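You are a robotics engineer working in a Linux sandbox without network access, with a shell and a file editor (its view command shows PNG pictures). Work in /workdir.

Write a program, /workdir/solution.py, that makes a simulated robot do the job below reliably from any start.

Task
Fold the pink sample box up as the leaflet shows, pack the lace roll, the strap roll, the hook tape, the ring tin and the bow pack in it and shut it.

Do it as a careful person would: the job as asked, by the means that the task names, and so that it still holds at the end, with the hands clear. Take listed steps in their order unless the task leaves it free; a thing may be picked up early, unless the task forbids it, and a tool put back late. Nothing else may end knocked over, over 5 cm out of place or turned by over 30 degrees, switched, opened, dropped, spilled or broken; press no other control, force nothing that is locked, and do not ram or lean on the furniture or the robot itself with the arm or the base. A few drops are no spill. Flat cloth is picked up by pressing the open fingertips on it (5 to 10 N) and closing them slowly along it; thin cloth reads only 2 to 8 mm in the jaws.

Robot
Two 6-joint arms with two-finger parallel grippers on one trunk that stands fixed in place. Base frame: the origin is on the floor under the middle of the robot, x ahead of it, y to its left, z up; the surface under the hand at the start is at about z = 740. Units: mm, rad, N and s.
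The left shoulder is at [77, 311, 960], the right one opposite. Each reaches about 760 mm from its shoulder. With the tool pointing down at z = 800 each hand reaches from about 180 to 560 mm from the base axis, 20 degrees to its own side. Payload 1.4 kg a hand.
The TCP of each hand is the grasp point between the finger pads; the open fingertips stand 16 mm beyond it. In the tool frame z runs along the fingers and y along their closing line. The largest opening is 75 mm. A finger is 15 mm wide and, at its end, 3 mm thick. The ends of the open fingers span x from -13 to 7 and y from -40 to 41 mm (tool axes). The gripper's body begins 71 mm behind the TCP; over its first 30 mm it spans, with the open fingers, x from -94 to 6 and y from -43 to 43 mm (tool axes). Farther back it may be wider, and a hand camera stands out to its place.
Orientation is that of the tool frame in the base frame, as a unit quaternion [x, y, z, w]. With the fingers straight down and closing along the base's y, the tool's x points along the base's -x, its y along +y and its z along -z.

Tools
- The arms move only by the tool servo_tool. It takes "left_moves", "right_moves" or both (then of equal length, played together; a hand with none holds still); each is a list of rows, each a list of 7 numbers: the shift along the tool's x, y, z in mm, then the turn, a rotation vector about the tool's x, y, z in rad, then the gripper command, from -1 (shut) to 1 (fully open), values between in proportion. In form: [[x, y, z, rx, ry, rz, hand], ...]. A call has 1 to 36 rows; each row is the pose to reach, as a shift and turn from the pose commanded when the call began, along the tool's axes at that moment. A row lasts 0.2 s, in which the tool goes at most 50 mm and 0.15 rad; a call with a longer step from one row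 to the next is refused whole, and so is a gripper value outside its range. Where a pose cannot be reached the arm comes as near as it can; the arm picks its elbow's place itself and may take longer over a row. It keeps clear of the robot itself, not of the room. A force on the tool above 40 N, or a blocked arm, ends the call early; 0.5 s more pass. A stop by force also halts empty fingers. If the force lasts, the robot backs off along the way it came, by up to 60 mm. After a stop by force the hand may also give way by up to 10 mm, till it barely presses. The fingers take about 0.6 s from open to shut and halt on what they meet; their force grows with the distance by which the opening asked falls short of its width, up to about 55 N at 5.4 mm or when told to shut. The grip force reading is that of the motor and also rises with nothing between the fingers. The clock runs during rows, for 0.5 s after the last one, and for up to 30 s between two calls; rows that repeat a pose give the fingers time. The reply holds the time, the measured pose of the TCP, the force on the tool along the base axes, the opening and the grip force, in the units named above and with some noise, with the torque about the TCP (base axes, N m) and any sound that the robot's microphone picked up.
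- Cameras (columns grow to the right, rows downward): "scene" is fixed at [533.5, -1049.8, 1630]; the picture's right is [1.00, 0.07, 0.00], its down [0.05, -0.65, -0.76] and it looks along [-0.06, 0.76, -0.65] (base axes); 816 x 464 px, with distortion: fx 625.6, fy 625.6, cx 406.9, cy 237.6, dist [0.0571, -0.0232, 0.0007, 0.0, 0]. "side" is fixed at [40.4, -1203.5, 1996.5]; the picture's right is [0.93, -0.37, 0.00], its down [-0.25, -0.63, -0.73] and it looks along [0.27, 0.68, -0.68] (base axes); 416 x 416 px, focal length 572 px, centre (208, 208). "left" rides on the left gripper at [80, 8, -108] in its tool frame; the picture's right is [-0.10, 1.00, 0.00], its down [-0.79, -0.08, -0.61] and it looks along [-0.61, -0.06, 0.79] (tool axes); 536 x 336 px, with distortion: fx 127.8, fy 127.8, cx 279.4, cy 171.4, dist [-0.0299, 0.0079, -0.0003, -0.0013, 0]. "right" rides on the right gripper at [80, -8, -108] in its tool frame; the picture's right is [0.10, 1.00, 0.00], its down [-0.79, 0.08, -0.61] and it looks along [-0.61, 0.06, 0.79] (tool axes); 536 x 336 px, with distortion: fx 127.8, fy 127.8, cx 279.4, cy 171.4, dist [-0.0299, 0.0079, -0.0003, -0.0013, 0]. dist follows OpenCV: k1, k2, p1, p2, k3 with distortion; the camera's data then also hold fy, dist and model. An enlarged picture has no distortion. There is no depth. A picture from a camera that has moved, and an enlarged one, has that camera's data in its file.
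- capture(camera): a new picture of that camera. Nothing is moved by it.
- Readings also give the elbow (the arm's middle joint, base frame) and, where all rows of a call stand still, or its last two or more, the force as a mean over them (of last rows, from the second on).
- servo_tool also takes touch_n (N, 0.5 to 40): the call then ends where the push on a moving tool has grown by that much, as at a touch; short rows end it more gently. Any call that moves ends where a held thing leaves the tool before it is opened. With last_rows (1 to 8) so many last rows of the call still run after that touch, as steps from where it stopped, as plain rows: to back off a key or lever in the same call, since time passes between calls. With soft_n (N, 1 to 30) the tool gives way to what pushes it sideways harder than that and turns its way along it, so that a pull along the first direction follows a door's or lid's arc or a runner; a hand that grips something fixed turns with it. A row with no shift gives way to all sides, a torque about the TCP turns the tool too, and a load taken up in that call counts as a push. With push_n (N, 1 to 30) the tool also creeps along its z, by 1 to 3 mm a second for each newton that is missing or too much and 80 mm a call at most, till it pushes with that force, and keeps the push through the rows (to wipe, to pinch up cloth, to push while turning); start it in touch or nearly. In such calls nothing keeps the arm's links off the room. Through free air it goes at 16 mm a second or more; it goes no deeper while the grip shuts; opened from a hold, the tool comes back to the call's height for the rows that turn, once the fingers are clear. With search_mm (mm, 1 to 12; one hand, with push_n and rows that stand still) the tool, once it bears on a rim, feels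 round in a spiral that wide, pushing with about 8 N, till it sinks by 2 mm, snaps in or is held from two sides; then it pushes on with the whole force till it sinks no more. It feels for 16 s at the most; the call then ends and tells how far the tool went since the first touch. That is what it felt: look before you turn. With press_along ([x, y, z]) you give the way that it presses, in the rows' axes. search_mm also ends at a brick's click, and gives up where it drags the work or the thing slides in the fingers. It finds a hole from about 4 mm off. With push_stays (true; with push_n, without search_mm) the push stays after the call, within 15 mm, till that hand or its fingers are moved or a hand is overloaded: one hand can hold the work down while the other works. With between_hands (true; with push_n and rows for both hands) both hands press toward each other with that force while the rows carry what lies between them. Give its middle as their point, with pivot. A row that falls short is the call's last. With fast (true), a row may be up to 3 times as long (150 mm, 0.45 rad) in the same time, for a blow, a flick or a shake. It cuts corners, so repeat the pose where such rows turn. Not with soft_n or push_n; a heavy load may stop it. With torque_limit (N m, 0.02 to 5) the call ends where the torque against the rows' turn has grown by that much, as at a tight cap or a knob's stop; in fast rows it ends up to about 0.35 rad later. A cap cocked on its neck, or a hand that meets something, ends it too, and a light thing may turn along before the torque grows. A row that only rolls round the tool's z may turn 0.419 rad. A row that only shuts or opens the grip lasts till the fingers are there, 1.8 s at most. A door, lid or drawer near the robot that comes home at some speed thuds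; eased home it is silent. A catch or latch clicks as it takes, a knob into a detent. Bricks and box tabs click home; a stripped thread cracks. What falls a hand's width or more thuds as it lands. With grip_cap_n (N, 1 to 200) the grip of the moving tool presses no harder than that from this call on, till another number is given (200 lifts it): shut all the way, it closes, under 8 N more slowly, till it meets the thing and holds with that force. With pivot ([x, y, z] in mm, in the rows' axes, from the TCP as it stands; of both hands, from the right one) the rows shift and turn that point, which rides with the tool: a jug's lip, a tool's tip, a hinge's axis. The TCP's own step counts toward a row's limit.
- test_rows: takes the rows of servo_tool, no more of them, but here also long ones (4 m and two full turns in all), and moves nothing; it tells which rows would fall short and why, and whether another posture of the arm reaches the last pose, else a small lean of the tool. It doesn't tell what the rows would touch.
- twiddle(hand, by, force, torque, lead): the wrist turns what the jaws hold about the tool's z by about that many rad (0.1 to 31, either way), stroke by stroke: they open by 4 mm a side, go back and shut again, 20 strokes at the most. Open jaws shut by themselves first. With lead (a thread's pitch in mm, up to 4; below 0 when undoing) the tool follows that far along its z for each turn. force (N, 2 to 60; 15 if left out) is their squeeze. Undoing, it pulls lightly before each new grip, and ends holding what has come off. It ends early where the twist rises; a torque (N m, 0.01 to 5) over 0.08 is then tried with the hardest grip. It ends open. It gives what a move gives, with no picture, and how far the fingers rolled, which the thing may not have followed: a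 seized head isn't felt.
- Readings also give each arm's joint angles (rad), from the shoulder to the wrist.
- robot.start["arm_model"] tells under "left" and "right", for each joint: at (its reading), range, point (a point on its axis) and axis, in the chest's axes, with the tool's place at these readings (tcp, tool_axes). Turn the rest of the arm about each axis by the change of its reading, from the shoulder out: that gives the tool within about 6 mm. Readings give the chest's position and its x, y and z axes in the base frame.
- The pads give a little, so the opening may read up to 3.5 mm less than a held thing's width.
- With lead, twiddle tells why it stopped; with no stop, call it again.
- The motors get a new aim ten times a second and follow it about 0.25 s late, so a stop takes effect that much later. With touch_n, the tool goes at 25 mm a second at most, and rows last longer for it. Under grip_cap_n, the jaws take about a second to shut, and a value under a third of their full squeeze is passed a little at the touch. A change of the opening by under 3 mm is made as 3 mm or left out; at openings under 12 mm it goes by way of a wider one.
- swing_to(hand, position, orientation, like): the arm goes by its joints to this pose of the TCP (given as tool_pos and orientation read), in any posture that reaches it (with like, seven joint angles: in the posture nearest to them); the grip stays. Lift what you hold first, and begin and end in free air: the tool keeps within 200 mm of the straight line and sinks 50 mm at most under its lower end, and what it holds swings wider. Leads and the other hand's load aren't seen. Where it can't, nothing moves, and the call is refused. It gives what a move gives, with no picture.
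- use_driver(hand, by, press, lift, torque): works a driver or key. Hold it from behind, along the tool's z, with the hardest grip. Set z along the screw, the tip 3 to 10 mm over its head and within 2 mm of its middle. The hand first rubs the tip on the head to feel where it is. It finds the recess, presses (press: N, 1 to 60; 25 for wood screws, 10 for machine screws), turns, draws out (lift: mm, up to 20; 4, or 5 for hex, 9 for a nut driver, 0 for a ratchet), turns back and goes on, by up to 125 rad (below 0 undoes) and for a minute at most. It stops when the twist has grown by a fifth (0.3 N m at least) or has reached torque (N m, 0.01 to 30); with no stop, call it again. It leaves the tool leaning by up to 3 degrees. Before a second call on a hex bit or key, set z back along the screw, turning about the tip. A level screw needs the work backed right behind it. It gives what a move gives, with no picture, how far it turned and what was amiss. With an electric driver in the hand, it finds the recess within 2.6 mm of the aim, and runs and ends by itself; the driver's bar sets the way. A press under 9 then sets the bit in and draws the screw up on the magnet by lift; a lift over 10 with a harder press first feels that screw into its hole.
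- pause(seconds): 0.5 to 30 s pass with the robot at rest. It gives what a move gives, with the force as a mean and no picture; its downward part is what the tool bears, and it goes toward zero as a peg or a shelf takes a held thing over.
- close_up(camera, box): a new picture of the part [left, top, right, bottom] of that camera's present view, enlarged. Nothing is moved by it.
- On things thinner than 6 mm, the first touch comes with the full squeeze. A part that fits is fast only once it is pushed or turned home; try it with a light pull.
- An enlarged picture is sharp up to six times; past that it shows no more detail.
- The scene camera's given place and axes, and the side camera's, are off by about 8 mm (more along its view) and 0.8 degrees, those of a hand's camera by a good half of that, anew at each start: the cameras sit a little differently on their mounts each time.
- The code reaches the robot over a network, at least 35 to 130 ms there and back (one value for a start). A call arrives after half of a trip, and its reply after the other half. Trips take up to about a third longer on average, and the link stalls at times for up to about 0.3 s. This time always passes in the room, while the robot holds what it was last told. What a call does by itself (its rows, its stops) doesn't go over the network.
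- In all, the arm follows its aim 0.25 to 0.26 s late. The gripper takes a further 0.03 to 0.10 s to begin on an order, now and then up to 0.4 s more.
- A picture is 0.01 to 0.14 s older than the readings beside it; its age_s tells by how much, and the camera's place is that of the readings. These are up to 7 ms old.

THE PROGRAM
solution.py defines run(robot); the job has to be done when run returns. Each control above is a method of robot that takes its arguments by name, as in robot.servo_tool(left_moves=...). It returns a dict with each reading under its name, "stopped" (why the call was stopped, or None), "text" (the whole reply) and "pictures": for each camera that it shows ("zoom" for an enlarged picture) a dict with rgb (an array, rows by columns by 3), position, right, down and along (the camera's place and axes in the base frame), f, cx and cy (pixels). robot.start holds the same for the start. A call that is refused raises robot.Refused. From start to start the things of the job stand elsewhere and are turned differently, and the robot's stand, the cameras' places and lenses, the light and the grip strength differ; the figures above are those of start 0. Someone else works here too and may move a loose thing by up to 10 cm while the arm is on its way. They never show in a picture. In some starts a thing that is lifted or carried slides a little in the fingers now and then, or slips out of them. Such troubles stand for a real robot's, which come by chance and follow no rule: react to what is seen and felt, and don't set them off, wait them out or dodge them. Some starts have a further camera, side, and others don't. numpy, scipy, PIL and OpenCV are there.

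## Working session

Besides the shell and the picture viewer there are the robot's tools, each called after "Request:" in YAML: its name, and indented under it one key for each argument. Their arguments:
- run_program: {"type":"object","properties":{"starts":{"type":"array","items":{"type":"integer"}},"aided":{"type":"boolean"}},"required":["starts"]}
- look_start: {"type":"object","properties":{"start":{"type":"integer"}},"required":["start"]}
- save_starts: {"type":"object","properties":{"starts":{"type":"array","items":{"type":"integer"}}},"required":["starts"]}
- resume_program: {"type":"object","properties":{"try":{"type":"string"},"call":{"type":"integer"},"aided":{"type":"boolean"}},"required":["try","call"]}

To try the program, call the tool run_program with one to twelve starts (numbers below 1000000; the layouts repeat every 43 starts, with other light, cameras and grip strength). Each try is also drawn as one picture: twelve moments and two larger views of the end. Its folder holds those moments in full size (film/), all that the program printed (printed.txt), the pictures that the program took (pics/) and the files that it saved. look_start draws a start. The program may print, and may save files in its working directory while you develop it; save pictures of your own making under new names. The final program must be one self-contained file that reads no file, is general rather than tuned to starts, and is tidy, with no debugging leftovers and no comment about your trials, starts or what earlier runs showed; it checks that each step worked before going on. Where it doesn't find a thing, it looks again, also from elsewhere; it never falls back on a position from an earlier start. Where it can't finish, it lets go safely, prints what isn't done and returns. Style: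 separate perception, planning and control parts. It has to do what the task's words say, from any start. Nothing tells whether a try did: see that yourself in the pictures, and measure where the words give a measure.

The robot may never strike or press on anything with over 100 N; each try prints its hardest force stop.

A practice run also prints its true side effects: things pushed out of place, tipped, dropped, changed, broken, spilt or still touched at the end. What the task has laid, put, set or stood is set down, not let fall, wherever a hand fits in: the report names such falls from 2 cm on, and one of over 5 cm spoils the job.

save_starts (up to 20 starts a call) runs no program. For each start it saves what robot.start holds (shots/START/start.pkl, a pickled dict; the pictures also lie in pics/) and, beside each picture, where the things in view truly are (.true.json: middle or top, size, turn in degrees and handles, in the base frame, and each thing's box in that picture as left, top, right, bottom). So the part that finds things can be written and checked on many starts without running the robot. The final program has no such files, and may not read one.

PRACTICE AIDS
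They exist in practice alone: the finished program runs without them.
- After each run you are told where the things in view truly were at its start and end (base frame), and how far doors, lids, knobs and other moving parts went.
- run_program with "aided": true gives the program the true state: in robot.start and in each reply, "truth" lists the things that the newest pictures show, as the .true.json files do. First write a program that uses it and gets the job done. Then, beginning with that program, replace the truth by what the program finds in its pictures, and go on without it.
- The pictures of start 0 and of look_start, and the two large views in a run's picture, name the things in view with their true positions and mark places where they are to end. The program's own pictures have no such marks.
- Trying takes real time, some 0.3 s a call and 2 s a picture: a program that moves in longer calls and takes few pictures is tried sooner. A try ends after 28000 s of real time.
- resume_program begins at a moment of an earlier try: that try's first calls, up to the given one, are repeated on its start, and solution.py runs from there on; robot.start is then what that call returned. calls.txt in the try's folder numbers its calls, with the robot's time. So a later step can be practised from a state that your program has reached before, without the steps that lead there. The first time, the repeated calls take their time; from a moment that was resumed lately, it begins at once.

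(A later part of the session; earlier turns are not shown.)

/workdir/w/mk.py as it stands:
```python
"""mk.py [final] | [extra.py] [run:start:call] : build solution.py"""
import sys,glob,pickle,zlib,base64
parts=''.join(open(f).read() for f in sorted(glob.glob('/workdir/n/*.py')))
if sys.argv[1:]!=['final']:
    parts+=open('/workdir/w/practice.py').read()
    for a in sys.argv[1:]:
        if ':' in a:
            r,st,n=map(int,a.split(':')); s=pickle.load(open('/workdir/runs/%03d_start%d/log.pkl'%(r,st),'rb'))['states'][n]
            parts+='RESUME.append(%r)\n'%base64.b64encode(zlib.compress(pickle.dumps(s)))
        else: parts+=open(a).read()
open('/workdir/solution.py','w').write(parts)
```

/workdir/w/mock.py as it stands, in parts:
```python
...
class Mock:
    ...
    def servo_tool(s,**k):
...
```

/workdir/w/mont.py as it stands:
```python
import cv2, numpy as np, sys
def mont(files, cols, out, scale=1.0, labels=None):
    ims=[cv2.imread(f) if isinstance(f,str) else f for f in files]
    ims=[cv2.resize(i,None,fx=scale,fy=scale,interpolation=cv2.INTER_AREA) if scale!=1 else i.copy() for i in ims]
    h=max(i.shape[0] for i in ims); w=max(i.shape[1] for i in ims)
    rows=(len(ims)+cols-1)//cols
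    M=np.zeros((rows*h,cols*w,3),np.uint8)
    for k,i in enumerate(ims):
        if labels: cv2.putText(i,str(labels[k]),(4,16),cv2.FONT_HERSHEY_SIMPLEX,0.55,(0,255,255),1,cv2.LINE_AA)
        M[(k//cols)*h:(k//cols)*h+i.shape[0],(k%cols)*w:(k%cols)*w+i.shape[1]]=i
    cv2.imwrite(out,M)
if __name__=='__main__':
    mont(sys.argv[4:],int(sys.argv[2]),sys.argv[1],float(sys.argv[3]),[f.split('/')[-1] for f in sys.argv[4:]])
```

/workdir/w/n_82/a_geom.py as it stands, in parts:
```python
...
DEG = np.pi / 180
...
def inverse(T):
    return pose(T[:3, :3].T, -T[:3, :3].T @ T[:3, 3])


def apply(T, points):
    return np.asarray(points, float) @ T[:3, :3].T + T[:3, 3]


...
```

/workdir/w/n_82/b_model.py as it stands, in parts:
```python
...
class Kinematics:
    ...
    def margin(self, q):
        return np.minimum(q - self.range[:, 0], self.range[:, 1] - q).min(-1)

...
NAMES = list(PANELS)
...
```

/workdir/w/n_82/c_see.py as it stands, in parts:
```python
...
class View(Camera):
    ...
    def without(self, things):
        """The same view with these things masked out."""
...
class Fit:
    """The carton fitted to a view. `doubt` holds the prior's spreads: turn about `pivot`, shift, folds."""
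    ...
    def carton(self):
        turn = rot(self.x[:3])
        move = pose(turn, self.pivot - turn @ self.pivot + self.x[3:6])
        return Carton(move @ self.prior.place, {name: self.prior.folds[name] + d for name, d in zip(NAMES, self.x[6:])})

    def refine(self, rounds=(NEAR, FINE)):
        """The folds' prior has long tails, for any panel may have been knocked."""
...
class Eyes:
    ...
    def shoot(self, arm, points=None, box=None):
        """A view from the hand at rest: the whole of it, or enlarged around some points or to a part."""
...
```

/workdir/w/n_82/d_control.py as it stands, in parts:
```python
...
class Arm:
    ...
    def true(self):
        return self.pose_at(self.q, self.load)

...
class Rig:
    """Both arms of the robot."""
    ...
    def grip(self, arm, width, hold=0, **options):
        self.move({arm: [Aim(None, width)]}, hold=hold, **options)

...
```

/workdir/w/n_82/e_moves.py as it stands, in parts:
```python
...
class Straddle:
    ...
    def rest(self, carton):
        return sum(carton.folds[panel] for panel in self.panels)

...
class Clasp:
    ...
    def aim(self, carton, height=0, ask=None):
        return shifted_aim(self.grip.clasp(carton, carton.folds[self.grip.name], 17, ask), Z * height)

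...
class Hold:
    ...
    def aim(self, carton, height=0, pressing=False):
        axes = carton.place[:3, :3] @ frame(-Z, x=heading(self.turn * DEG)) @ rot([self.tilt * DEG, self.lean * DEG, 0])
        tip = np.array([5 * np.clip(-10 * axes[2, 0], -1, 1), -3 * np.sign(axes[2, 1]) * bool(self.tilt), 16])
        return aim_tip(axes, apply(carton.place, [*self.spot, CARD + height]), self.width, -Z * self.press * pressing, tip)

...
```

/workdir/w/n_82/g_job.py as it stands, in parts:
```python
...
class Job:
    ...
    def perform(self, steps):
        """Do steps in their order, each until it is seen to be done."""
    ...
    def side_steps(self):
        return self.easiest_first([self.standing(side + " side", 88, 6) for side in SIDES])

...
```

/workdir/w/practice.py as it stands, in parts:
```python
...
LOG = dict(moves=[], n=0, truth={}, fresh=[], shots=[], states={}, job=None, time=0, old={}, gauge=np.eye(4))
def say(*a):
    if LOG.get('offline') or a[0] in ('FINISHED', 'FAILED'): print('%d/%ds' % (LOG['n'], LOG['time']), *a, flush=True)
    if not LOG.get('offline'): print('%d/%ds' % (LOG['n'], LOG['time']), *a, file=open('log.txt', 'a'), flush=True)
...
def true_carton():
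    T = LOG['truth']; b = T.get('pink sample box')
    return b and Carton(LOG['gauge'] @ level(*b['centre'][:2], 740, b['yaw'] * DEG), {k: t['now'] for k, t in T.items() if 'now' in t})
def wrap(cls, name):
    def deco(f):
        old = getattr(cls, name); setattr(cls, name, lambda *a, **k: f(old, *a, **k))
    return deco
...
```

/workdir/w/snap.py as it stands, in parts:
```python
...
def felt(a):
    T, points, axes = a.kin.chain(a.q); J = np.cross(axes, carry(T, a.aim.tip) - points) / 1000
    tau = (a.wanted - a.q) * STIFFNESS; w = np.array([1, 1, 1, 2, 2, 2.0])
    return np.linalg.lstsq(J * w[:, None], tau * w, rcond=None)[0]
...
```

```bash
cd /workdir && cat n/e_plan.py
```

```text
# ---------------------------------------------------------------------------
# Planning: the choice among hand poses, and ways between them
# ---------------------------------------------------------------------------

MAX_LEAD = 135          # how far a command may lie beyond the tool before the arm counts as blocked
UNFIT = 10              # a cost from which on a move is not made


def trunk_gap(balls):
    """Distance of a hand from the trunk and the plate that carries the shoulders."""
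    hand = balls[..., :len(GUARD_BALLS) + 2, :]
    return np.min(length(np.maximum(np.abs(hand[..., :3] - [30, 0, 620]) - [120, 420, 305], 0)) - hand[..., 3], -1)


def mutual_gap(first, second):
    """The least distance from each set of balls in `first` (..., ball, 4) to the set `second`."""
    a, b = first[..., :3], second[:, :3]
    squares = np.sum(a * a, -1)[..., None] + np.sum(b * b, -1) - 2 * a @ b.T
    return np.min(np.min(np.sqrt(np.maximum(squares, 0)) - second[:, 3], -1) - first[..., 3], -1)


def shortfall(value, enough, least):
    """0 from `enough` up, 1 at `least`, and steeply more below that."""
    lack = np.maximum(0.0, (enough - value) / (enough - least))
    return lack ** 2 + 10 * lack * (lack > 1)


def arms_flaw(first, second):
    return 2 * shortfall(mutual_gap(first, second), 50, 12)


class Stage:
    """An aim, the box as it is at that moment, and the panels that the fingers may touch."""

    def __init__(self, aim, carton, touching=(), width=None, margin=0):
        self.aim, self.carton, self.touching, self.margin = aim, carton, touching, margin
        self.width = aim.width if width is None else width


class Sketch:
    """Stages as arrays, with how near each brings the hand to the card."""

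    def __init__(self, stages):
        self.tools, self.tips, self.forces = (np.array([getattr(s.aim, key) for s in stages]) for key in ("tool", "tip", "force"))
        self.frames = np.array([stage.carton.frames for stage in stages])
        self.hands = hand_balls([stage.width for stage in stages])
        balls = np.concatenate([carry(self.tools[:, None], self.hands[..., :3]), self.hands[..., 3:]], -1)
        gaps = card_gaps(self.frames, balls) - np.array([stage.margin for stage in stages])[:, None, None]
        fingers = len(FINGER_BALLS)
        touched = np.array([[name in stage.touching for name in NAMES] for stage in stages])
        self.card = np.maximum(shortfall(gaps[..., fingers:].min((1, 2)), 20, 2),
                               shortfall((gaps[..., :fingers].min(2) + 1000 * touched).min(1), 8, 1))


class Need:
    """The variants of a move for one hand, and perhaps of a helping move for the other, in one state of the box."""

    def __init__(self, carton, moves, helpers=()):
        self.place = carton.place
        self.moves, self.helpers = (self.sketched(group, carton) for group in (moves, helpers))

    @staticmethod
    def sketched(moves, carton):
        groups = {arm: list(group) for arm, group in itertools.groupby(moves, lambda move: move.arm)}
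        return {arm: (group, Sketch([stage for move in group for stage in move.stages(carton)])) for arm, group in groups.items()}


def parking(arm):
    return pose(frame([0.25, 0, -1], x=-X), [250, 420 * arm.sign, 970])


def lookouts(arm):
    """Poses from which the hand's camera overlooks the table."""
    return [pose(frame([lean, 0, -1], x=-X), [x, y * arm.sign, z])
            for x, y, z, lean in ((300, 230, 1030, 0.1), (390, 270, 1020, 0.6), (390, 150, 990, 0.3), (370, 420, 1000, 0.4))]


class Planner:
    FLAWS = "reach", "lead", "card", "table", "support", "furniture", "things", "trunk", "arms"

    def __init__(self, room, arms):
        self.room, self.arms = room, arms
        self.random, self.whim = np.random.default_rng(0), 0        # with some whim, a move that has failed is not chosen for ever

    def other(self, arm):
        return self.arms[arm is self.arms[0]]

    @staticmethod
    def envelope(arm):
        """The arm's guard envelope where it is, and where it is commanded to be."""
        return arm.kin.balls(np.array([arm.q, arm.wanted]), GUARD_BALLS).reshape(-1, 4)

    def flaws(self, arm, sketch, other=None, spare=(), motion=np.eye(4)):
        """For each stage (moved along with the box) a row of its FLAWS, and the arm's guard envelope there."""
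        room, fingers, links = self.room, len(FINGER_BALLS), len(LINK_BALLS)
        tools, forces = motion @ sketch.tools, sketch.forces @ motion[:3, :3].T
        rest, margin = arm.joints(tools)
        flaws, guards = np.zeros((len(tools), len(self.FLAWS))), np.zeros((len(tools), 2 * (len(GUARD_BALLS) + links), 4))
        flaws[:, 0] = shortfall(margin, 0.3, 0.02)
        some = margin > -0.02
        if some.any():
            tools, forces, tips, rest = tools[some], forces[some], sketch.tips[some], rest[some]
            ordered = arm.pushing(rest, tips, forces)[0]
            lead = length(arm.kin.forward(ordered)[:, :3, 3] - arm.kin.forward(rest)[:, :3, 3])
            balls = arm.kin.balls(arm.kin.solve(tools)[0], sketch.hands[some])
            envelopes = [arm.kin.balls(q, GUARD_BALLS) for q in (rest, ordered)]
            guards[some] = np.concatenate(envelopes, 1)
            flaws[some, 1:] = np.stack([
                1.5 * shortfall(-lead, -70, -MAX_LEAD) + shortfall(arm.kin.margin(ordered), 0.1, 0.01) * (lead > 1),
                sketch.card[some] + shortfall(card_gaps(motion @ sketch.frames[some], balls[:, -links:]).min((1, 2)), 20, 2),
                shortfall(np.min(balls[:, fingers:, 2] - balls[:, fingers:, 3], 1) - room.height, 25, 6),
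                shortfall(carry(tools, tips)[:, 0] - room.near_edge, 25, 8) * (forces[:, 2] < -8),
                shortfall(np.minimum(room.leaflet_gaps(balls), room.shelf_gaps(balls)).min(1), 30, 8),
                shortfall(room.thing_gaps(balls, spare).min(1), 12, 2),
                shortfall(np.minimum(*map(trunk_gap, envelopes)), 45, 15),
                0 * lead if other is None else arms_flaw(guards[some], other)], 1)
        return flaws, guards

    def rate(self, arm, moves, sketch, *more):
        """(cost, move, guard envelope, flaws) for the variants of a move, cheapest first."""
        flaws, guards = self.flaws(arm, sketch, *more)
        worst = flaws.reshape(len(moves), -1, len(self.FLAWS)).max(1)
        costs = worst.sum(1) + [move.dislike for move in moves] + self.whim * self.random.uniform(-0.5, 0.5, len(moves))
        return sorted(zip(costs, moves, guards.reshape(len(moves), -1, 4), worst), key=lambda entry: entry[0])

    def alone(self, need, spare=(), motion=np.eye(4)):
        """The variants of a move for one hand, rated with the other one parked."""
        rated = []
        for arm, group in need.moves.items():
            idle = self.other(arm)
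            rated += self.rate(arm, *group, idle.kin.balls(idle.joints(parking(idle))[0], GUARD_BALLS), spare, motion)
        return sorted(rated, key=lambda entry: entry[0])

    def meet(self, need, spare=(), place=None):
        """The least cost at which a need is met (with the box at another place), and the move and helper for it."""
        motion = np.eye(4) if place is None else place @ inverse(need.place)
        if not need.helpers:
            return *self.alone(need, spare, motion)[0][:2], None
        best = UNFIT, None, None
        for arm, group in need.moves.items():
            moves = [entry for entry in self.rate(arm, *group, None, spare, motion) if entry[0] < best[0]]
            if moves:
                helpers = self.rate(self.other(arm), *need.helpers[self.other(arm)], None, spare, motion)[:200]
                costs, guards = (np.array([entry[k] for entry in helpers]) for k in (0, 2))
                for cost, move, swept, _ in moves:
                    count = np.searchsorted(costs, best[0] - cost)
                    totals = cost + costs[:count] + arms_flaw(guards[:count], swept)
                    if count and totals.min() < best[0]:
                        best = totals.min(), move, helpers[totals.argmin()][1]
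        return best

    def picks(self, carton, thing):
        """The cheapest grasp of each kind for picking a thing up, with its cost."""
        picks, hands = {}, itertools.product(self.arms, Grasp.LEANS)
        for cost, grasp, _, _ in self.alone(Grasp.need(hands, carton, thing, thing.place, (24, 14)), [thing]):
            picks.setdefault(grasp.kind, (cost, grasp))
        return picks

    def grasps(self, carton, thing, places):
        """The least cost of taking a thing to one of some places (each with its dislike), and the two grasps for it."""
        picks, best = self.picks(carton, thing), (UNFIT, None, None)
        least = min(cost for cost, _ in picks.values())
        hands = [hand for hand in itertools.product(self.arms, Grasp.LEANS)
                 if any(cost < least + 4 and kind[:2] == hand for kind, (cost, _) in picks.items())]
        for place, dislike in sorted(places, key=lambda entry: entry[1]):
            if least + dislike < best[0]:
                for cost, grasp, _, _ in self.alone(Grasp.need(hands, carton, thing, place, (9,)), [thing]):
                    if dislike + cost + picks[grasp.kind][0] < best[0]:
                        best = dislike + cost + picks[grasp.kind][0], picks[grasp.kind][1], grasp
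        return best

    # -- where to work on the box --

    def sweep(self, carton, place):
        """The box on its way to a place."""
        return [carton.placed(between(carton.place, place, share)) for share in np.linspace(0, 1, 7)]

    def berth(self, centres, radius, sweep):
        """How much room things at these places have to spare beside the box, on its way and at its end."""
        balls = np.c_[centres[:, :2], np.full(len(centres), self.room.height + 10), np.full(len(centres), radius)]
        gaps = card_gaps(np.array([carton.frames for carton in sweep]), balls).min(1)
        return np.minimum(gaps[1:].min(0) - 14, gaps[-1] - 40)

    def in_the_way(self, sweep):
        return [thing for thing in self.room.loose_things if self.berth(thing.place[None, :3, 3], thing.radius, sweep)[0] < 0]

    def overhang(self, place, on_table):
        """By how much the box is too near the table's edge: with its base, if all that has to lie on it, else with its middle."""
        return self.room.near_edge - (Carton(place).corners("base")[:, 0].min() if on_table else place[0, 3] - 55)

    def passable(self, sweep, on_table):
        """Whether the box stays clear of the leaflet on its way, and ends well on the table."""
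        gaps = self.room.leaflet_gaps(np.array([np.c_[edge_points(step), np.zeros(len(EDGES))] for step in sweep])).min(1)
        return gaps[-1] >= 20 and gaps.min() >= min(15, gaps[0] - 1) and self.overhang(sweep[-1].place, on_table) <= -15

    def place_beside(self, carton, thing):
        """A place near by where the box is less in the way of picking up a thing, if there is one."""
        def cost(place):
            return min(cost for cost, _ in self.picks(carton.placed(place), thing).values())

        best = cost(carton.place) - 1, None
        for distance, angle in itertools.product((55, 110), np.arange(8) * np.pi / 4):
            sweep = self.sweep(carton, shifted(carton.place, distance * heading(angle)))
            if self.passable(sweep, True) and not self.in_the_way(sweep):
                best = min(best, (cost(sweep[-1].place) + distance / 100, sweep[-1].place), key=lambda entry: entry[0])
        return best[1]

    def best_place(self, carton, needs, on_table, may_turn):
        """Where the first need is met and, as far as can be, the later ones; the things that are in the way there."""
        x, y, yaw = *carton.place[:2, 3], yaw_of(carton.place)
        side = 1 if np.cos(yaw) < 0 else -1
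        yaws = (90 + side * (90 + np.arange(-40, 41, 10))) * DEG if may_turn else [yaw]
        places = [level(x, side * y, self.room.height, yaw) for x in range(350, 531, 20) for y in (0, 40, 80, 130) for yaw in yaws]
        candidates = []
        for place in [carton.place] + places:
            sweep = self.sweep(carton, place)
            effort = 0 if place is carton.place else 0.8 + length(place[:2, 3] - [x, y]) / 300 + abs(wrapped(yaw_of(place) - yaw)) / 2
            if self.passable(sweep, on_table) if effort else self.overhang(place, on_table) <= 0:
                things = self.in_the_way(sweep)
                candidates.append((effort + 0.4 * len(things), place, things))
        best = np.inf, None, None
        for cost, place, things in sorted(candidates, key=lambda candidate: candidate[0]):
            for index, need in enumerate(needs):
                if cost < best[0]:
                    more = self.meet(need, things, place)[0]
                    cost += 0.6 * min(more, 3.5) if index else 1.5 * more if more < UNFIT else np.inf
            if cost < best[0]:
                best = cost, place, things
        return best[1:]

    # -- ways through the air --

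    def risks(self, tools):
        """For each pose of an open hand, the dislike of being near where the box may be after all."""
        hand = hand_balls(75)
        balls = np.insert(carry(tools[:, None], hand[:, :3]), 3, hand[:, 3], -1)
        gaps = [card_gaps(carton.frames, balls).min((1, 2)) for carton in self.room.rivals]
        return np.minimum(shortfall(np.min(gaps + [np.full(len(tools), np.inf)], 0), 25, 2), 2.5)

    def raised(self, arm, tool, height):
        """Joints within reach that have the fingertips about this high over the table, or higher."""
        lift = max(0, self.room.height + height - apply(tool, TIP)[2])
        return arm.kin.within(arm.joints(shifted(tool, Z * lift))[0], 0.03)

    def ways(self, arm, start, goal, height):
        """Joint waypoints from over one pose to over another, each way with its dislike."""
        first, last = self.raised(arm, start, height), self.raised(arm, goal, height)
        yield 0, [first, last]
        middle = arm.pose_at((first + last) / 2)
        aside = cross(Z, unit(goal[:3, 3] - start[:3, 3] + 1e-3 * Y))
        for shift in (90, -90, 170, -170):
            yield abs(shift) / 600, [first, self.raised(arm, shifted(middle, aside * shift), height), last]
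        yield 0.2, [first, np.r_[first[:5], last[5]], last]
        yield 0.3, [first, np.r_[last[:5], first[5]], last]
        yield 0.5, [first] + [np.r_[q[0], -0.1, 1.3, 1.2, np.pi / 2, q[5]] for q in (first, last)] + [last]

    def route(self, arm, aim, carton, load=None):
        """The best way to over an aim, clear of the box, the room and the other arm. A load is carried low."""
        best, least, other = None, np.inf, self.envelope(self.other(arm))
        rim = None if load is None else apply(inverse(arm.aim.tool), load.corners())
        for height in (85, 130, 200, 270) if load is None else (25, 50, 70, 130, 180, 225):
            for cost, way in self.ways(arm, arm.aim.tool, aim.tool, height):
                cost += height / (500 if load is None else 150)
                if cost > least:
                    continue
                tools = arm.pose_at(np.vstack([np.linspace(a, b, 3 + int(25 * np.abs(b - a).max())) for a, b in zip(way, way[1:])]))
                stages = [Stage(Aim(tool), carton, width=aim.width if load is None else arm.width) for tool in tools]
                cost += self.flaws(arm, Sketch(stages), other, [load])[0].max(0)[1:].sum()
                low = carry(tools, TIP)[:, 2].min() - self.room.height
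                if load is None:
                    cost += shortfall(low, 70, 45) + self.risks(tools[::2]).max()
                else:
                    balls = np.pad(carry(tools[:, None], rim), ((0, 0), (0, 0), (0, 1)))
                    gap = min(card_gaps(carton.frames, balls).min(), self.room.thing_gaps(balls, [load]).min(),
                              self.room.leaflet_gaps(balls).min(), balls[..., 2].min() - self.room.height)
                    cost += shortfall(gap, 16, 8) + 1.5 * (balls[..., 0].mean(1).min() < self.room.near_edge + 5)
                if cost < least:
                    best, least = way, cost
        return best, least

    def viewpoints(self, camera, carton, points, heights):
        """Clear poses for a hand, and the share of some points that its camera has in view from each."""
        arm, random, tools = camera.arm, np.random.default_rng(0), []
        for _ in range(900):
            down = -Z + np.r_[random.uniform(-0.65, 0.65, 2), 0]
            point = [random.uniform(300, 560), arm.sign * random.uniform(-100, 280), self.room.height + random.uniform(*heights)]
            tools.append(aim_tip(frame(down, x=heading(random.uniform(-np.pi, np.pi))), np.array(point)).tool)
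        shares = np.array([camera.put(tool).in_clear_field(points).mean() for tool in tools])
        tools, shares = np.array(tools)[shares > 0.4], shares[shares > 0.4]
        flaws = self.flaws(arm, Sketch([Stage(Aim(tool), carton, width=75) for tool in tools]), self.envelope(self.other(arm)))[0]
        return tools[flaws.sum(1) < 0.1], shares[flaws.sum(1) < 0.1]

    def inspection_pose(self, camera, carton, names, elsewhere):
        """A pose, not far from the hand's present one, from which the inner faces of some panels and the rest of the box show."""
        arm, points = camera.arm, edge_points(carton)
        wanted = points[np.isin(EDGES[:, 0], [index for index, name in enumerate(NAMES) if any(hangs_on(name, n) for n in names)])]
        tools, shares = self.viewpoints(camera, carton, np.vstack([points[::6], np.resize(wanted, (50, 3))]), (85, 230))
        if not len(tools):
            return arm.aim.tool
        eyes = np.array([camera.put(tool).camera[:3, 3] for tool in tools])
        costs = length(eyes - wanted.mean(0)) / 200 + length(arm.joints(tools)[0] - arm.q) / 3 - 5 * shares + self.risks(tools)
        costs += np.maximum(0, 130 - length(eyes[:, None] - points).min(1)) / 40
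        costs += 3 * elsewhere * (length(eyes - camera.put(arm.true()).camera[:3, 3]) < 90)
        if carton.folds[names[0]] > 40:
            facing = unit(eyes - carton.corners(names[0]).mean(0)) @ carton.frame(names[0])[:3, 2]
            costs += 4 * np.maximum(0, np.abs(facing - 0.55) - 0.25)
        return tools[costs.argmin()]

    def sighting_poses(self, camera, blank, count):
        """Varied poses from which a hand's camera sees much of the blank's outline, the highest first."""
        arm, tools = camera.arm, self.viewpoints(camera, blank, edge_points(blank), (75, 150))[0]
        joints, chosen = arm.joints(tools)[0], [int(tools[:, 2, 3].argmax())]
        apart = length((joints[:, None] - joints) * [1.5, 1.5, 1.5, 1, 1, 0.4])
        while len(chosen) < count:
            chosen.append(int(apart[chosen].min(0).argmax()))
        order = [chosen.pop(0)]
        while chosen:
            order.append(chosen.pop(int(apart[order[-1], chosen].argmin())))
        return tools[order]
```

```bash
cd /workdir && cat > w/z6.py <<'EOF'

def main(job): job.perform(job.side_steps())
@wrap(Skills, 'stroke')
def _(old, self, grip, *a):
    move = Rig.move; LOG['strokes'] = LOG.get('strokes', 0) + 1
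    def spy(rig, paths, **k):
        try: move(rig, paths, **k)
        finally:
            arm = grip.arm; e = self.eyes; v = e.shoot(arm, box=[120, 40, 440, 240]); t = true_carton(); P = inverse(t.place)
            f = Fit(v.without(e.room.things), t, np.r_[[2 * DEG] * 3, [8] * 3, [0.3] * len(NAMES)], v.tool[:3, 3]).refine()
            cv2.imwrite('s%03d.png' % LOG['n'], v.shot and cv2.imdecode(v.shot['picture']['rgb'], 1)[..., ::-1])
            say('   aim', apply(P @ arm.aim.tool, arm.aim.tip).round(), 'read', apply(P @ arm.true(), arm.aim.tip).round(), 'cam', apply(inverse(f.carton.place) @ v.tool, arm.aim.tip).round(), 'F', P[:3, :3] @ felt(arm),
                'w%.0f/%.0f' % (arm.width, arm.squeeze), 'rest %.0f' % grip.rest(t), t.place[:2, 3].round(), 'bias', (arm.bias * 100), 'margin %.2f' % arm.kin.margin(arm.wanted))
    Rig.move = spy
    try: r = old(self, grip, *a)
    finally: Rig.move = move
    if LOG['strokes'] >= 3: raise Stop
    return r
EOF
python3 w/mk.py w/snap.py w/z6.py 82:2:174; grep -n "def shoot" -A22 n/c_see.py
```

```text
558:    def shoot(self, arm, points=None, box=None):
559-        """A view from the hand at rest: the whole of it, or enlarged around some points or to a part."""
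560-        self.rig.come_to_rest()
561-        camera, other = self.cameras[arm].put(arm.true()), self.rig.other(arm)
562-        box = box or ([0, 0, *camera.shape[::-1]] if points is None else camera.box_around(points))
563-        view = View(self.rig.call("close_up", camera=arm.side, box=box)["pictures"]["zoom"], arm, self.room)
564-        view.cover_balls(other.kin.balls(other.kin.solve(other.true())[0], BODY_BALLS))
565-        for part in gripper_parts(other.width):
566-            view.cover(apply(other.true(), part), 5)
567-        return view
568-
569-    def scan(self, arm):
570-        """The whole view, and both halves of its clear part enlarged."""
571-        rows, columns = self.cameras[arm].shape
572-        return [self.shoot(arm)] + [self.shoot(arm, box=[int(left * columns), 0, int((left + 0.56) * columns), int(0.56 * rows)])
573-                                    for left in (0, 0.44)]
574-
575-    def sight_blank(self, view):
576-        """Find the flat blank in a view and calibrate the arm on it."""
577-        doubt = np.r_[[3 * DEG] * 3, [15] * 3, [0.05] * len(NAMES)]
578-        guess = self.carton or Carton(level(430, 60, self.room.height, 0))
579-        fits = [Fit(view, guess, doubt, view.tool[:3, 3]).refine()] if self.carton else []
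580-        if not (fits and fits[0].clean):
```

Request:
resume_program:
  try: "082_start2"
  call: 174
  aided: true

```text
start 2: the program ran to its end; ended at 448 s after 107 calls; force stops 0; side effects: none; picture: runs/083_start2/film.png
truly, at the start (base frame, mm): pink sample box middle [387.0, -8.0, 741.0], turned 43.0 degrees; lace roll middle [476.0, 331.0, 752.0], turned 38.0 degrees; pink sample box inside top [386.0, -7.0, 743.0], turned 43.0 degrees; strap roll middle [269.0, 362.0, 749.0], turned 61.0 degrees; hook tape middle [451.0, -411.0, 754.0], turned 102.0 degrees; ring tin middle [478.0, -262.0, 750.0], turned -73.0 degrees; bow pack middle [353.0, -288.0, 751.0], turned -63.0 degrees; pink sample box back wall middle [316.0, 68.0, 741.0], turned to -0.0 degrees (shut 90.0, open 0.0); pink sample box lid middle [249.0, 141.0, 741.0], turned to -0.0 degrees (shut 90.0, open 0.0); pink sample box right back ear middle [407.0, 152.0, 741.0], turned to 0.0 degrees (shut 90.0, open 0.0); pink sample box right lid wing middle [331.0, 221.0, 741.0], turned to 0.0 degrees (shut 90.0, open 0.0); pink sample box left back ear middle [225.0, -16.0, 741.0], turned to 0.0 degrees (shut 90.0, open 0.0); pink sample box left lid wing middle [163.0, 66.0, 741.0], turned to 0.0 degrees (shut 90.0, open 0.0); pink sample box lid flap middle [184.0, 211.0, 741.0], turned to 0.0 degrees (shut 90.0, open 0.0); pink sample box right side middle [478.0, 76.0, 741.0], turned to 0.0 degrees (shut 90.0, open 0.0); pink sample box left side middle [296.0, -92.0, 741.0], turned to 0.0 degrees (shut 90.0, open 0.0)
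truly, at the end (base frame, mm): pink sample box middle [387.0, -6.0, 742.0], turned 44.0 degrees; lace roll middle [476.0, 331.0, 752.0], turned 38.0 degrees; pink sample box inside top [386.0, -5.0, 743.0], turned 44.0 degrees; strap roll middle [269.0, 362.0, 749.0], turned 61.0 degrees; hook tape middle [451.0, -411.0, 754.0], turned 102.0 degrees; ring tin middle [478.0, -262.0, 750.0], turned -73.0 degrees; bow pack middle [353.0, -288.0, 751.0], turned -63.0 degrees; pink sample box right back ear middle [393.0, 143.0, 763.0], turned to 0.2 degrees (shut 90.0, open 0.0); pink sample box right side middle [465.0, 69.0, 763.0], turned to 72.8 degrees (shut 90.0, open 0.0); pink sample box back wall middle [315.0, 69.0, 742.0], turned to 0.0 degrees (shut 90.0, open 0.0); pink sample box right lid wing middle [326.0, 222.0, 742.0], turned to 0.1 degrees (shut 90.0, open 0.0); pink sample box right front ear middle [539.0, -9.0, 763.0], turned to 0.2 degrees (shut 90.0, open 0.0); pink sample box lid middle [246.0, 140.0, 742.0], turned to -0.0 degrees (shut 90.0, open 0.0); pink sample box front wall middle [459.0, -82.0, 742.0], turned to 0.1 degrees (shut 90.0, open 0.0); pink sample box left side middle [313.0, -78.0, 764.0], turned to 86.8 degrees (shut 90.0, open 0.0); pink sample box left back ear middle [238.0, -6.0, 764.0], turned to -9.3 degrees (shut 90.0, open 0.0)
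truly, parts that move: pink sample box back wall turns from 90 (shut) to 0 (open) degrees: -0 at the start, -0 to 0.2 on the way, 0 at the end; pink sample box lid turns from 90 (shut) to 0 (open) degrees: -0 at the start, -0.2 to -0 on the way, -0 at the end; pink sample box right back ear turns from 90 (shut) to 0 (open) degrees: 0 at the start, 0 to 0.2 on the way, 0.2 at the end; pink sample box right lid wing turns from 90 (shut) to 0 (open) degrees: 0 at the start, 0 to 0.1 on the way, 0.1 at the end; pink sample box left back ear turns from 90 (shut) to 0 (open) degrees: 0 at the start, -28.1 to 0 on the way, -9.3 at the end; pink sample box left lid wing turns from 90 (shut) to 0 (open) degrees: 0 at the start, 0 to 0 on the way, -0 at the end; pink sample box lid flap turns from 90 (shut) to 0 (open) degrees: 0 at the start, 0 to 0 on the way, 0 at the end; pink sample box right side turns from 90 (shut) to 0 (open) degrees: 0 at the start, 0 to 129 on the way, 72.8 at the end
281/447s FINISHED stop
```

```bash
cd /workdir && cut -c1-190 runs/083_start2/log.txt | grep -v "^.*see" | head -50
```

```text
174/0s == state: creasing the left side
174/0s >> crease Overfold(l name=left side side=-1 lean=0 along=28.0) 88 cost 0.2
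193/349s == state: bending up the right side
193/349s >> raise_panel Straddle(l name=right side side=1 lean=0 along=-56) 55 128 cost 0.3
200/359s    aim [75. 57. 11.] read [76. 57. 11.] cam [78. 56.  9.] F [ 0.  -0.   0.2] w75/0 rest 0 [393.   7.] bias [0. 0. 0. 0. 0. 0.] margin 0.67
203/362s    aim [75. 57. 11.] read [75. 57. 11.] cam [77. 57. 10.] F [-0.1 -0.   0.3] w75/0 rest 0 [393.   7.] bias [-0.   0.  -0.2  0.4 -0.2 -0.1] margin 0.67
206/364s    aim [75. 57. 11.] read [75. 56. 10.] cam [79. 56.  9.] F [0.1 0.2 0.8] w75/0 rest 0 [393.   7.] bias [ 0.1 -0.2 -0.  -0.   0.2 -0.1] margin 0.68
209/367s    aim [75. 57. 11.] read [75. 56. 11.] cam [78. 56.  9.] F [0.1 0.3 0.8] w75/0 rest 0 [393.   7.] bias [-0.1 -0.4  0.1  0.1 -0.1 -0.1] margin 0.67
212/371s    aim [75. 57.  2.] read [76. 55.  5.] cam [78. 55.  2.] F [  0.5  -0.  -22.8] w75/0 rest 0 [393.   7.] bias [-0.1 -0.4  0.1  0.1 -0.1 -0.1] margin 0.82
214/373s    aim [73. 57.  2.] read [76. 55.  5.] cam [80. 55.  2.] F [  0.    0.1 -22.7] w69/14 rest 0 [395.   8.] bias [-0.1 -0.4  0.1  0.1 -0.1 -0.1] margin 0.82
219/379s    aim [75. 57.  2.] read [69. 52. -4.] cam [69. 55. -7.] F [  0.3   0.6 -19.6] w18/0 rest 20 [393.   7.] bias [-0.1 -0.4  0.1  0.1 -0.1 -0.1] margin 0.97
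222/382s    aim [75. 57.  2.] read [85. 51.  7.] cam [88. 55.  4.] F [ -1.7   0.2 -22.1] w74/0 rest 20 [393.   7.] bias [-0.1 -0.4  0.1  0.1 -0.1 -0.1] margin 0.96
225/386s    aim [75. 57. 34.] read [76. 56. 36.] cam [78. 55. 37.] F [-0.1  0.3  0.1] w75/0 rest 20 [393.   7.] bias [-0.1 -0.4  0.1  0.1 -0.1 -0.1] margin 0.64
226/386s   stroke dip 3 sq 15 peak 128 reached 69.2/14 57.1/4 true 20
229/389s    aim [73. 57. 11.] read [73. 56. 12.] cam [76. 56. 14.] F [-0.1  0.  -0.1] w75/0 rest 20 [393.   7.] bias [-0.1 -0.4  0.1  0.1 -0.1 -0.1] margin 0.69
231/391s    aim [73. 57. 11.] read [73. 57. 11.] cam [75. 57. 13.] F [ 0.  -0.1 -0.2] w75/0 rest 20 [393.   7.] bias [ 0.  -0.1  0.1 -0.  -0.  -0. ] margin 0.69
234/395s    aim [73. 57.  3.] read [72. 56.  5.] cam [75. 57.  5.] F [  0.2   0.3 -22.7] w75/1 rest 20 [393.   7.] bias [ 0.  -0.1  0.1 -0.  -0.  -0. ] margin 0.83
236/396s    aim [72. 57.  3.] read [72. 56.  5.] cam [76. 57.  5.] F [ -0.1   0.3 -22.6] w68/12 rest 20 [394.   7.] bias [ 0.  -0.1  0.1 -0.  -0.  -0. ] margin 0.83
240/402s    aim [87. 56.  3.] read [94. 52.  3.] cam [93. 57.  1.] F [ -1.4   0.3 -21.1] w37/10 rest 62 [384.  -3.] bias [ 0.  -0.1  0.1 -0.  -0.  -0. ] margin 0.96
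243/405s    aim [88. 57.  3.] read [102.  53.   8.] cam [102.  57.   7.] F [ -3.4   0.4 -22.2] w37/10 rest 62 [384.  -4.] bias [ 0.  -0.1  0.1 -0.  -0.  -0. ] margin 0.96
246/408s    aim [88. 57.  3.] read [101.  53.   7.] cam [104.  56.   2.] F [ -2.1   0.4 -21.8] w74/0 rest 35 [384.  -4.] bias [ 0.  -0.1  0.1 -0.  -0.  -0. ] margin 0.96
249/413s    aim [89. 56. 35.] read [90. 56. 35.] cam [92. 55. 34.] F [-0.4  0.3  0.3] w75/0 rest 35 [383.  -4.] bias [ 0.  -0.1  0.1 -0.  -0.  -0. ] margin 0.64
250/413s   stroke dip 2 sq 15 peak 140 None 68.3/12 50.7/5 37.0/9 true 35
253/416s    aim [69. 57. 11.] read [69. 56. 12.] cam [72. 57. 12.] F [-0.2  0.4  0.2] w75/0 rest 35 [383.  -4.] bias [ 0.  -0.1  0.1 -0.  -0.  -0. ] margin 0.71
256/418s    aim [69. 57. 11.] read [68. 58.  8.] cam [71. 59.  9.] F [-0.   0.1  1.2] w75/0 rest 35 [383.  -4.] bias [ 0.1 -0.5  0.9 -0.6  0.2  0.2] margin 0.72
259/421s    aim [69. 57. 11.] read [69. 56. 13.] cam [72. 56. 13.] F [-0.2  0.1 -0. ] w75/0 rest 35 [383.  -4.] bias [ 0.1 -0.7  0.3 -0.1  0.3 -0.1] margin 0.71
261/423s    aim [69. 57. 11.] read [69. 55. 11.] cam [72. 56. 12.] F [-0.1  0.3 -0. ] w75/0 rest 35 [383.  -4.] bias [ 0.2 -0.3  0.4 -0.2  0.3  0.2] margin 0.72
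264/427s    aim [69. 57.  3.] read [67. 55.  5.] cam [71. 57.  4.] F [  0.2   0.7 -22.3] w75/0 rest 35 [383.  -4.] bias [ 0.2 -0.3  0.4 -0.2  0.3  0.2] margin 0.85
269/433s    aim [66. 57.  3.] read [53. 55.  6.] cam [55. 57.  4.] F [  1.6   0.7 -22.5] w32/10 rest 82 [385.  -2.] bias [ 0.2 -0.3  0.4 -0.2  0.3  0.2] margin 0.85
272/437s    aim [66. 57.  3.] read [72. 53.  8.] cam [73. 57.  5.] F [ -1.6   0.5 -22.7] w23/0 rest 129 [385.  -2.] bias [ 0.2 -0.3  0.4 -0.2  0.3  0.2] margin 0.94
274/439s    aim [66. 57.  3.] read [72. 53.  8.] cam [74. 57.  5.] F [ -1.6   0.5 -22.7] w23/0 rest 129 [385.  -2.] bias [ 0.2 -0.3  0.4 -0.2  0.3  0.2] margin 0.94
277/442s    aim [66. 57.  3.] read [73. 54.  7.] cam [72. 57.  5.] F [ -0.8  -0.1 -22.7] w74/0 rest 73 [385.  -2.] bias [ 0.2 -0.3  0.4 -0.2  0.3  0.2] margin 0.93
280/447s    aim [66. 57. 35.] read [66. 57. 35.] cam [69. 56. 34.] F [-0.3 -0.1  0.2] w75/0 rest 73 [385.  -2.] bias [ 0.2 -0.3  0.4 -0.2  0.3  0.2] margin 0.66
281/447s   stroke dip 2 sq 15 peak 140 reached 52.4/4 22.7/0 22.7/0 true 73
281/447s FINISHED stop
281/447s == state: bending up the right side
```

```bash
cd /workdir && sed -i 's/^def main(job): job.perform(job.side_steps())/def main(job): job.skills.squeeze = 12; job.perform([s for s in job.side_steps() if "right" in s.what])/; s/>= 3: raise Stop/>= 2: raise Stop/' w/z6.py && python3 w/mk.py w/snap.py w/z6.py 82:2:238; python3 w/lg.py 82 2 174 700 | cut -c1-400
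```

```text
##### 082_start2
.
174 >> raise_panel (l right side 1 L0 A-56) 55 128 cost 0.3. {rs=20} d3s15p128 66.9/12 52.6/0 =19; {rs=34} d2s15p128 reached 67.8/9 51.2/7 21.0/0 =34; {rs=20} d2s15p140 reached 41.4/0 21.6/0 21.3/0 =19; {rs=18} d2s15p152 skidded 50.7/0 =18;. d2s14p152 skidded 50.4/0 =18;.
238 >> raise_panel (l right side 1 L0 A-28) 55 128 cost -0.. d2s12p128 skidded 53.8/0 =18; {rs=15} d2s11p128 skidded 43.7/0 =16;. d2s11p128 skidded 53.8/0 =14; {rbe=3}
283 >> raise_panel (l right side 1 L0 A0) 55 128 cost 0.1. {rs=11} d2s11p128 skidded 52.4/0 =13;. d2s11p128 skidded 50.7/0 =12;. d2s11p128 skidded 50.4/0 =12;.
328 >> raise_panel (l right side 1 L0 A-28) 55 128 cost -0.. d2s11p128 skidded 47.6/0 =12;. d2s11p128 skidded 29.4/0 =12;. d2s11p128 skidded 47.9/0 =12;.
372 >> raise_panel (l right side 1 L0 A-28) 55 128 cost 0.1 {rfe=3}. d2s11p128 skidded 52.4/0 =12;. d2s11p128 skidded 53.5/0 =12;. d2s11p128 skidded 32.8/0 =12;.
416 >> raise_panel (l right side 1 L0 A-28) 55 128 cost 0.1.. d2s11p128 skidded 47.9/0 =12;. d2s11p128 skidded 53.5/0 =12;. d2s11p128 skidded 52.4/1 =12;.
460 FAILED bending up the right side Trouble('it does not stay as it should')
```

Request:
resume_program:
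  try: "082_start2"
  call: 238
  aided: true

```text
start 2: the program ran to its end; ended at 469 s after 52 calls; force stops 0; side effects: none; picture: runs/084_start2/film.png
truly, at the start (base frame, mm): pink sample box middle [387.0, -8.0, 741.0], turned 43.0 degrees; lace roll middle [476.0, 331.0, 752.0], turned 38.0 degrees; pink sample box inside top [386.0, -7.0, 743.0], turned 43.0 degrees; strap roll middle [269.0, 362.0, 749.0], turned 61.0 degrees; hook tape middle [451.0, -411.0, 754.0], turned 102.0 degrees; ring tin middle [478.0, -262.0, 750.0], turned -73.0 degrees; bow pack middle [353.0, -288.0, 751.0], turned -63.0 degrees; pink sample box back wall middle [316.0, 68.0, 741.0], turned to -0.0 degrees (shut 90.0, open 0.0); pink sample box lid middle [249.0, 141.0, 741.0], turned to -0.0 degrees (shut 90.0, open 0.0); pink sample box right back ear middle [407.0, 152.0, 741.0], turned to 0.0 degrees (shut 90.0, open 0.0); pink sample box right lid wing middle [331.0, 221.0, 741.0], turned to 0.0 degrees (shut 90.0, open 0.0); pink sample box left back ear middle [225.0, -16.0, 741.0], turned to 0.0 degrees (shut 90.0, open 0.0); pink sample box left lid wing middle [163.0, 66.0, 741.0], turned to 0.0 degrees (shut 90.0, open 0.0); pink sample box lid flap middle [184.0, 211.0, 741.0], turned to 0.0 degrees (shut 90.0, open 0.0); pink sample box right side middle [478.0, 76.0, 741.0], turned to 0.0 degrees (shut 90.0, open 0.0); pink sample box left side middle [296.0, -92.0, 741.0], turned to 0.0 degrees (shut 90.0, open 0.0)
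truly, at the end (base frame, mm): pink sample box middle [391.0, 5.0, 742.0], turned 46.0 degrees; lace roll middle [476.0, 331.0, 752.0], turned 38.0 degrees; pink sample box inside top [390.0, 6.0, 743.0], turned 46.0 degrees; strap roll middle [269.0, 362.0, 749.0], turned 61.0 degrees; hook tape middle [451.0, -411.0, 754.0], turned 102.0 degrees; ring tin middle [478.0, -262.0, 750.0], turned -73.0 degrees; bow pack middle [353.0, -288.0, 751.0], turned -63.0 degrees; pink sample box right side middle [477.0, 94.0, 747.0], turned to 13.6 degrees (shut 90.0, open 0.0); pink sample box right back ear middle [403.0, 166.0, 747.0], turned to 0.3 degrees (shut 90.0, open 0.0); pink sample box right front ear middle [554.0, 19.0, 747.0], turned to 0.2 degrees (shut 90.0, open 0.0); pink sample box back wall middle [316.0, 78.0, 742.0], turned to -0.0 degrees (shut 90.0, open 0.0); pink sample box front wall middle [466.0, -68.0, 742.0], turned to 0.0 degrees (shut 90.0, open 0.0); pink sample box wall top middle [485.0, -86.0, 742.0], turned to -0.0 degrees (shut 90.0, open 0.0); pink sample box right lid wing middle [323.0, 231.0, 742.0], turned to 0.9 degrees (shut 90.0, open 0.0); pink sample box inner wall middle [503.0, -103.0, 742.0], turned to -0.0 degrees (shut 90.0, open 0.0); pink sample box left side middle [319.0, -69.0, 764.0], turned to 85.0 degrees (shut 90.0, open 0.0)
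truly, parts that move: pink sample box back wall turns from 90 (shut) to 0 (open) degrees: -0 at the start, -0 to 2.2 on the way, -0 at the end; pink sample box lid turns from 90 (shut) to 0 (open) degrees: -0 at the start, -0.1 to 0.3 on the way, -0 at the end; pink sample box right back ear turns from 90 (shut) to 0 (open) degrees: 0 at the start, 0 to 0.3 on the way, 0.3 at the end; pink sample box right lid wing turns from 90 (shut) to 0 (open) degrees: 0 at the start, 0 to 0.9 on the way, 0.9 at the end; pink sample box left back ear turns from 90 (shut) to 0 (open) degrees: 0 at the start, -6.2 to 0 on the way, -6.2 at the end; pink sample box left lid wing turns from 90 (shut) to 0 (open) degrees: 0 at the start, 0 to 0 on the way, -0 at the end; pink sample box lid flap turns from 90 (shut) to 0 (open) degrees: 0 at the start, 0 to 0 on the way, 0 at the end; pink sample box right side turns from 90 (shut) to 0 (open) degrees: 0 at the start, 0 to 72.7 on the way, 13.6 at the end
290/468s FINISHED stop
```

```bash
cd /workdir && cut -c1-190 runs/084_start2/log.txt | grep -v "^.*see" | head -50; cd runs/084_start2; ls s*.png; python3 ../../w/mont.py ../../w/m.png 3 0.6 $(ls s*.png | head -6)
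```

```text
238/0s == state: bending up the right side
238/0s >> raise_panel Straddle(l name=right side side=1 lean=0 along=-28.0) 55 128 cost 0.2
249/428s    aim [74. 28. 11.] read [102.  13.  56.] cam [104.   5.  55.] F [ -1.1   0.9 -24.9] w75/0 rest 18 [377.  -2.] bias [-3.   4.   4.  -4.  -4.   0.5] margin 0.67
251/429s    aim [74. 28. 11.] read [101.  12.  55.] cam [104.   5.  54.] F [ -1.1   1.  -24.6] w75/0 rest 18 [377.  -2.] bias [-2.8  4.   4.  -4.  -4.   1.2] margin 0.67
253/431s    aim [74. 28. 11.] read [101.  12.  55.] cam [104.   5.  54.] F [ -1.1   1.  -24.6] w75/0 rest 18 [377.  -2.] bias [-2.8  4.   4.  -4.  -4.   1.4] margin 0.67
255/432s    aim [74. 28. 11.] read [101.  12.  55.] cam [104.   5.  54.] F [ -1.1   1.  -24.6] w75/0 rest 18 [377.  -2.] bias [-2.8  4.   4.  -4.  -4.   1.6] margin 0.67
258/436s    aim [74. 28.  3.] read [113.  26.   9.] cam [115.  27.   1.] F [ -1.9   0.4 -33.6] w75/0 rest 5 [377.  -2.] bias [-2.8  4.   4.  -4.  -4.   1.6] margin 0.81
261/440s    aim [50. 28.  3.] read [91. 24.  6.] cam [93. 26. -0.] F [ -2.    0.3 -32.8] w24/0 rest 5 [396.  15.] bias [-2.8  4.   4.  -4.  -4.   1.6] margin 0.81
264/443s    aim [61. 28.  3.] read [111.  24.   9.] cam [117.  26.   3.] F [ -2.8   0.1 -33.3] w75/0 rest 3 [387.   7.] bias [-2.8  4.   4.  -4.  -4.   1.6] margin 0.82
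267/446s    aim [66. 28. 35.] read [89. 12. 78.] cam [92.  5. 78.] F [ -0.3   1.7 -24. ] w75/0 rest 15 [384.   4.] bias [-2.8  4.   4.  -4.  -4.   1.6] margin 0.62
268/446s   stroke dip 2 sq 12 peak 128 skidded 41.7/0 true 15
271/450s    aim [75. 28. 11.] read [101.   9.  57.] cam [103.   2.  57.] F [ -1.2   1.6 -24.7] w75/0 rest 15 [384.   4.] bias [-2.8  4.   4.  -4.  -4.   1.6] margin 0.67
273/451s    aim [75. 28. 11.] read [101.   9.  57.] cam [103.   2.  57.] F [ -1.3   1.6 -24.7] w75/0 rest 15 [384.   4.] bias [-2.7  4.   4.  -4.  -4.   1.4] margin 0.67
276/454s    aim [75. 28. 11.] read [101.   8.  57.] cam [103.   1.  56.] F [ -1.2   1.5 -24.7] w75/0 rest 15 [384.   4.] bias [-2.7  4.   4.  -4.  -4.   1.2] margin 0.67
278/455s    aim [75. 28. 11.] read [101.   9.  56.] cam [103.   2.  54.] F [ -1.2   1.5 -24.3] w75/0 rest 15 [384.   4.] bias [-2.7  4.   4.  -4.  -4.   1.4] margin 0.67
281/459s    aim [75. 28.  3.] read [113.  25.   8.] cam [115.  26.   2.] F [ -1.7  -0.1 -33.9] w75/0 rest 2 [384.   4.] bias [-2.7  4.   4.  -4.  -4.   1.4] margin 0.80
283/461s    aim [63. 28.  3.] read [103.  24.   8.] cam [105.  26.   1.] F [ -2.    0.4 -33.3] w48/0 rest 4 [393.  12.] bias [-2.7  4.   4.  -4.  -4.   1.4] margin 0.80
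286/464s    aim [67. 28.  3.] read [111.  24.   9.] cam [116.  26.   2.] F [ -2.4   0.1 -33.5] w74/0 rest 2 [390.   9.] bias [-2.7  4.   4.  -4.  -4.   1.4] margin 0.81
289/468s    aim [68. 27. 35.] read [90. 10. 80.] cam [93.  4. 79.] F [ -0.1   2.  -24.3] w74/0 rest 14 [389.   9.] bias [-2.7  4.   4.  -4.  -4.   1.4] margin 0.62
290/468s   stroke dip 2 sq 11 peak 128 skidded 47.6/0 true 14
290/468s FINISHED stop
290/468s == state: bending up the right side
s249.png
s251.png
s253.png
s255.png
s258.png
s261.png
s264.png
s267.png
s271.png
s273.png
s276.png
s278.png
s281.png
s283.png
s286.png
s289.png
```

View /workdir/w/m.png

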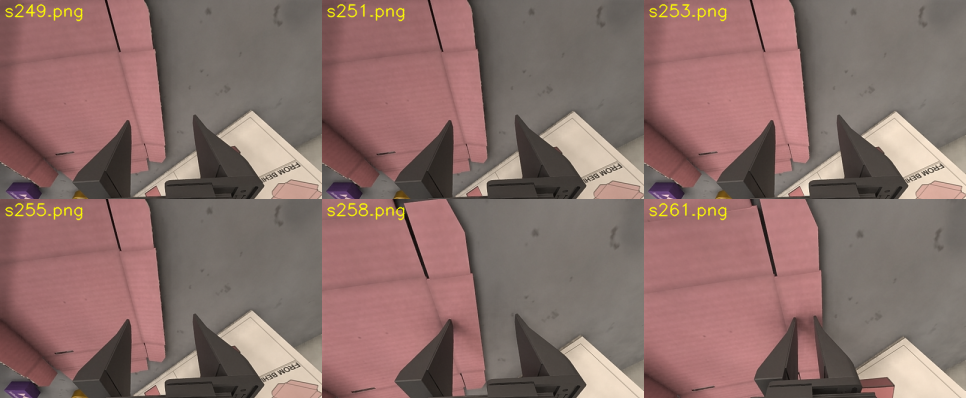

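```bash
cd /workdir && cat > solution.py <<'EOF'
def run(robot):
    print(robot.start.get('stopped')); print(robot.start['text'])
    r = robot.servo_tool(left_moves=[[0,0,0,0,0,0,1]]*3); print(r['stopped']); print(r['text'])
EOF
```

```text
(no output)
```

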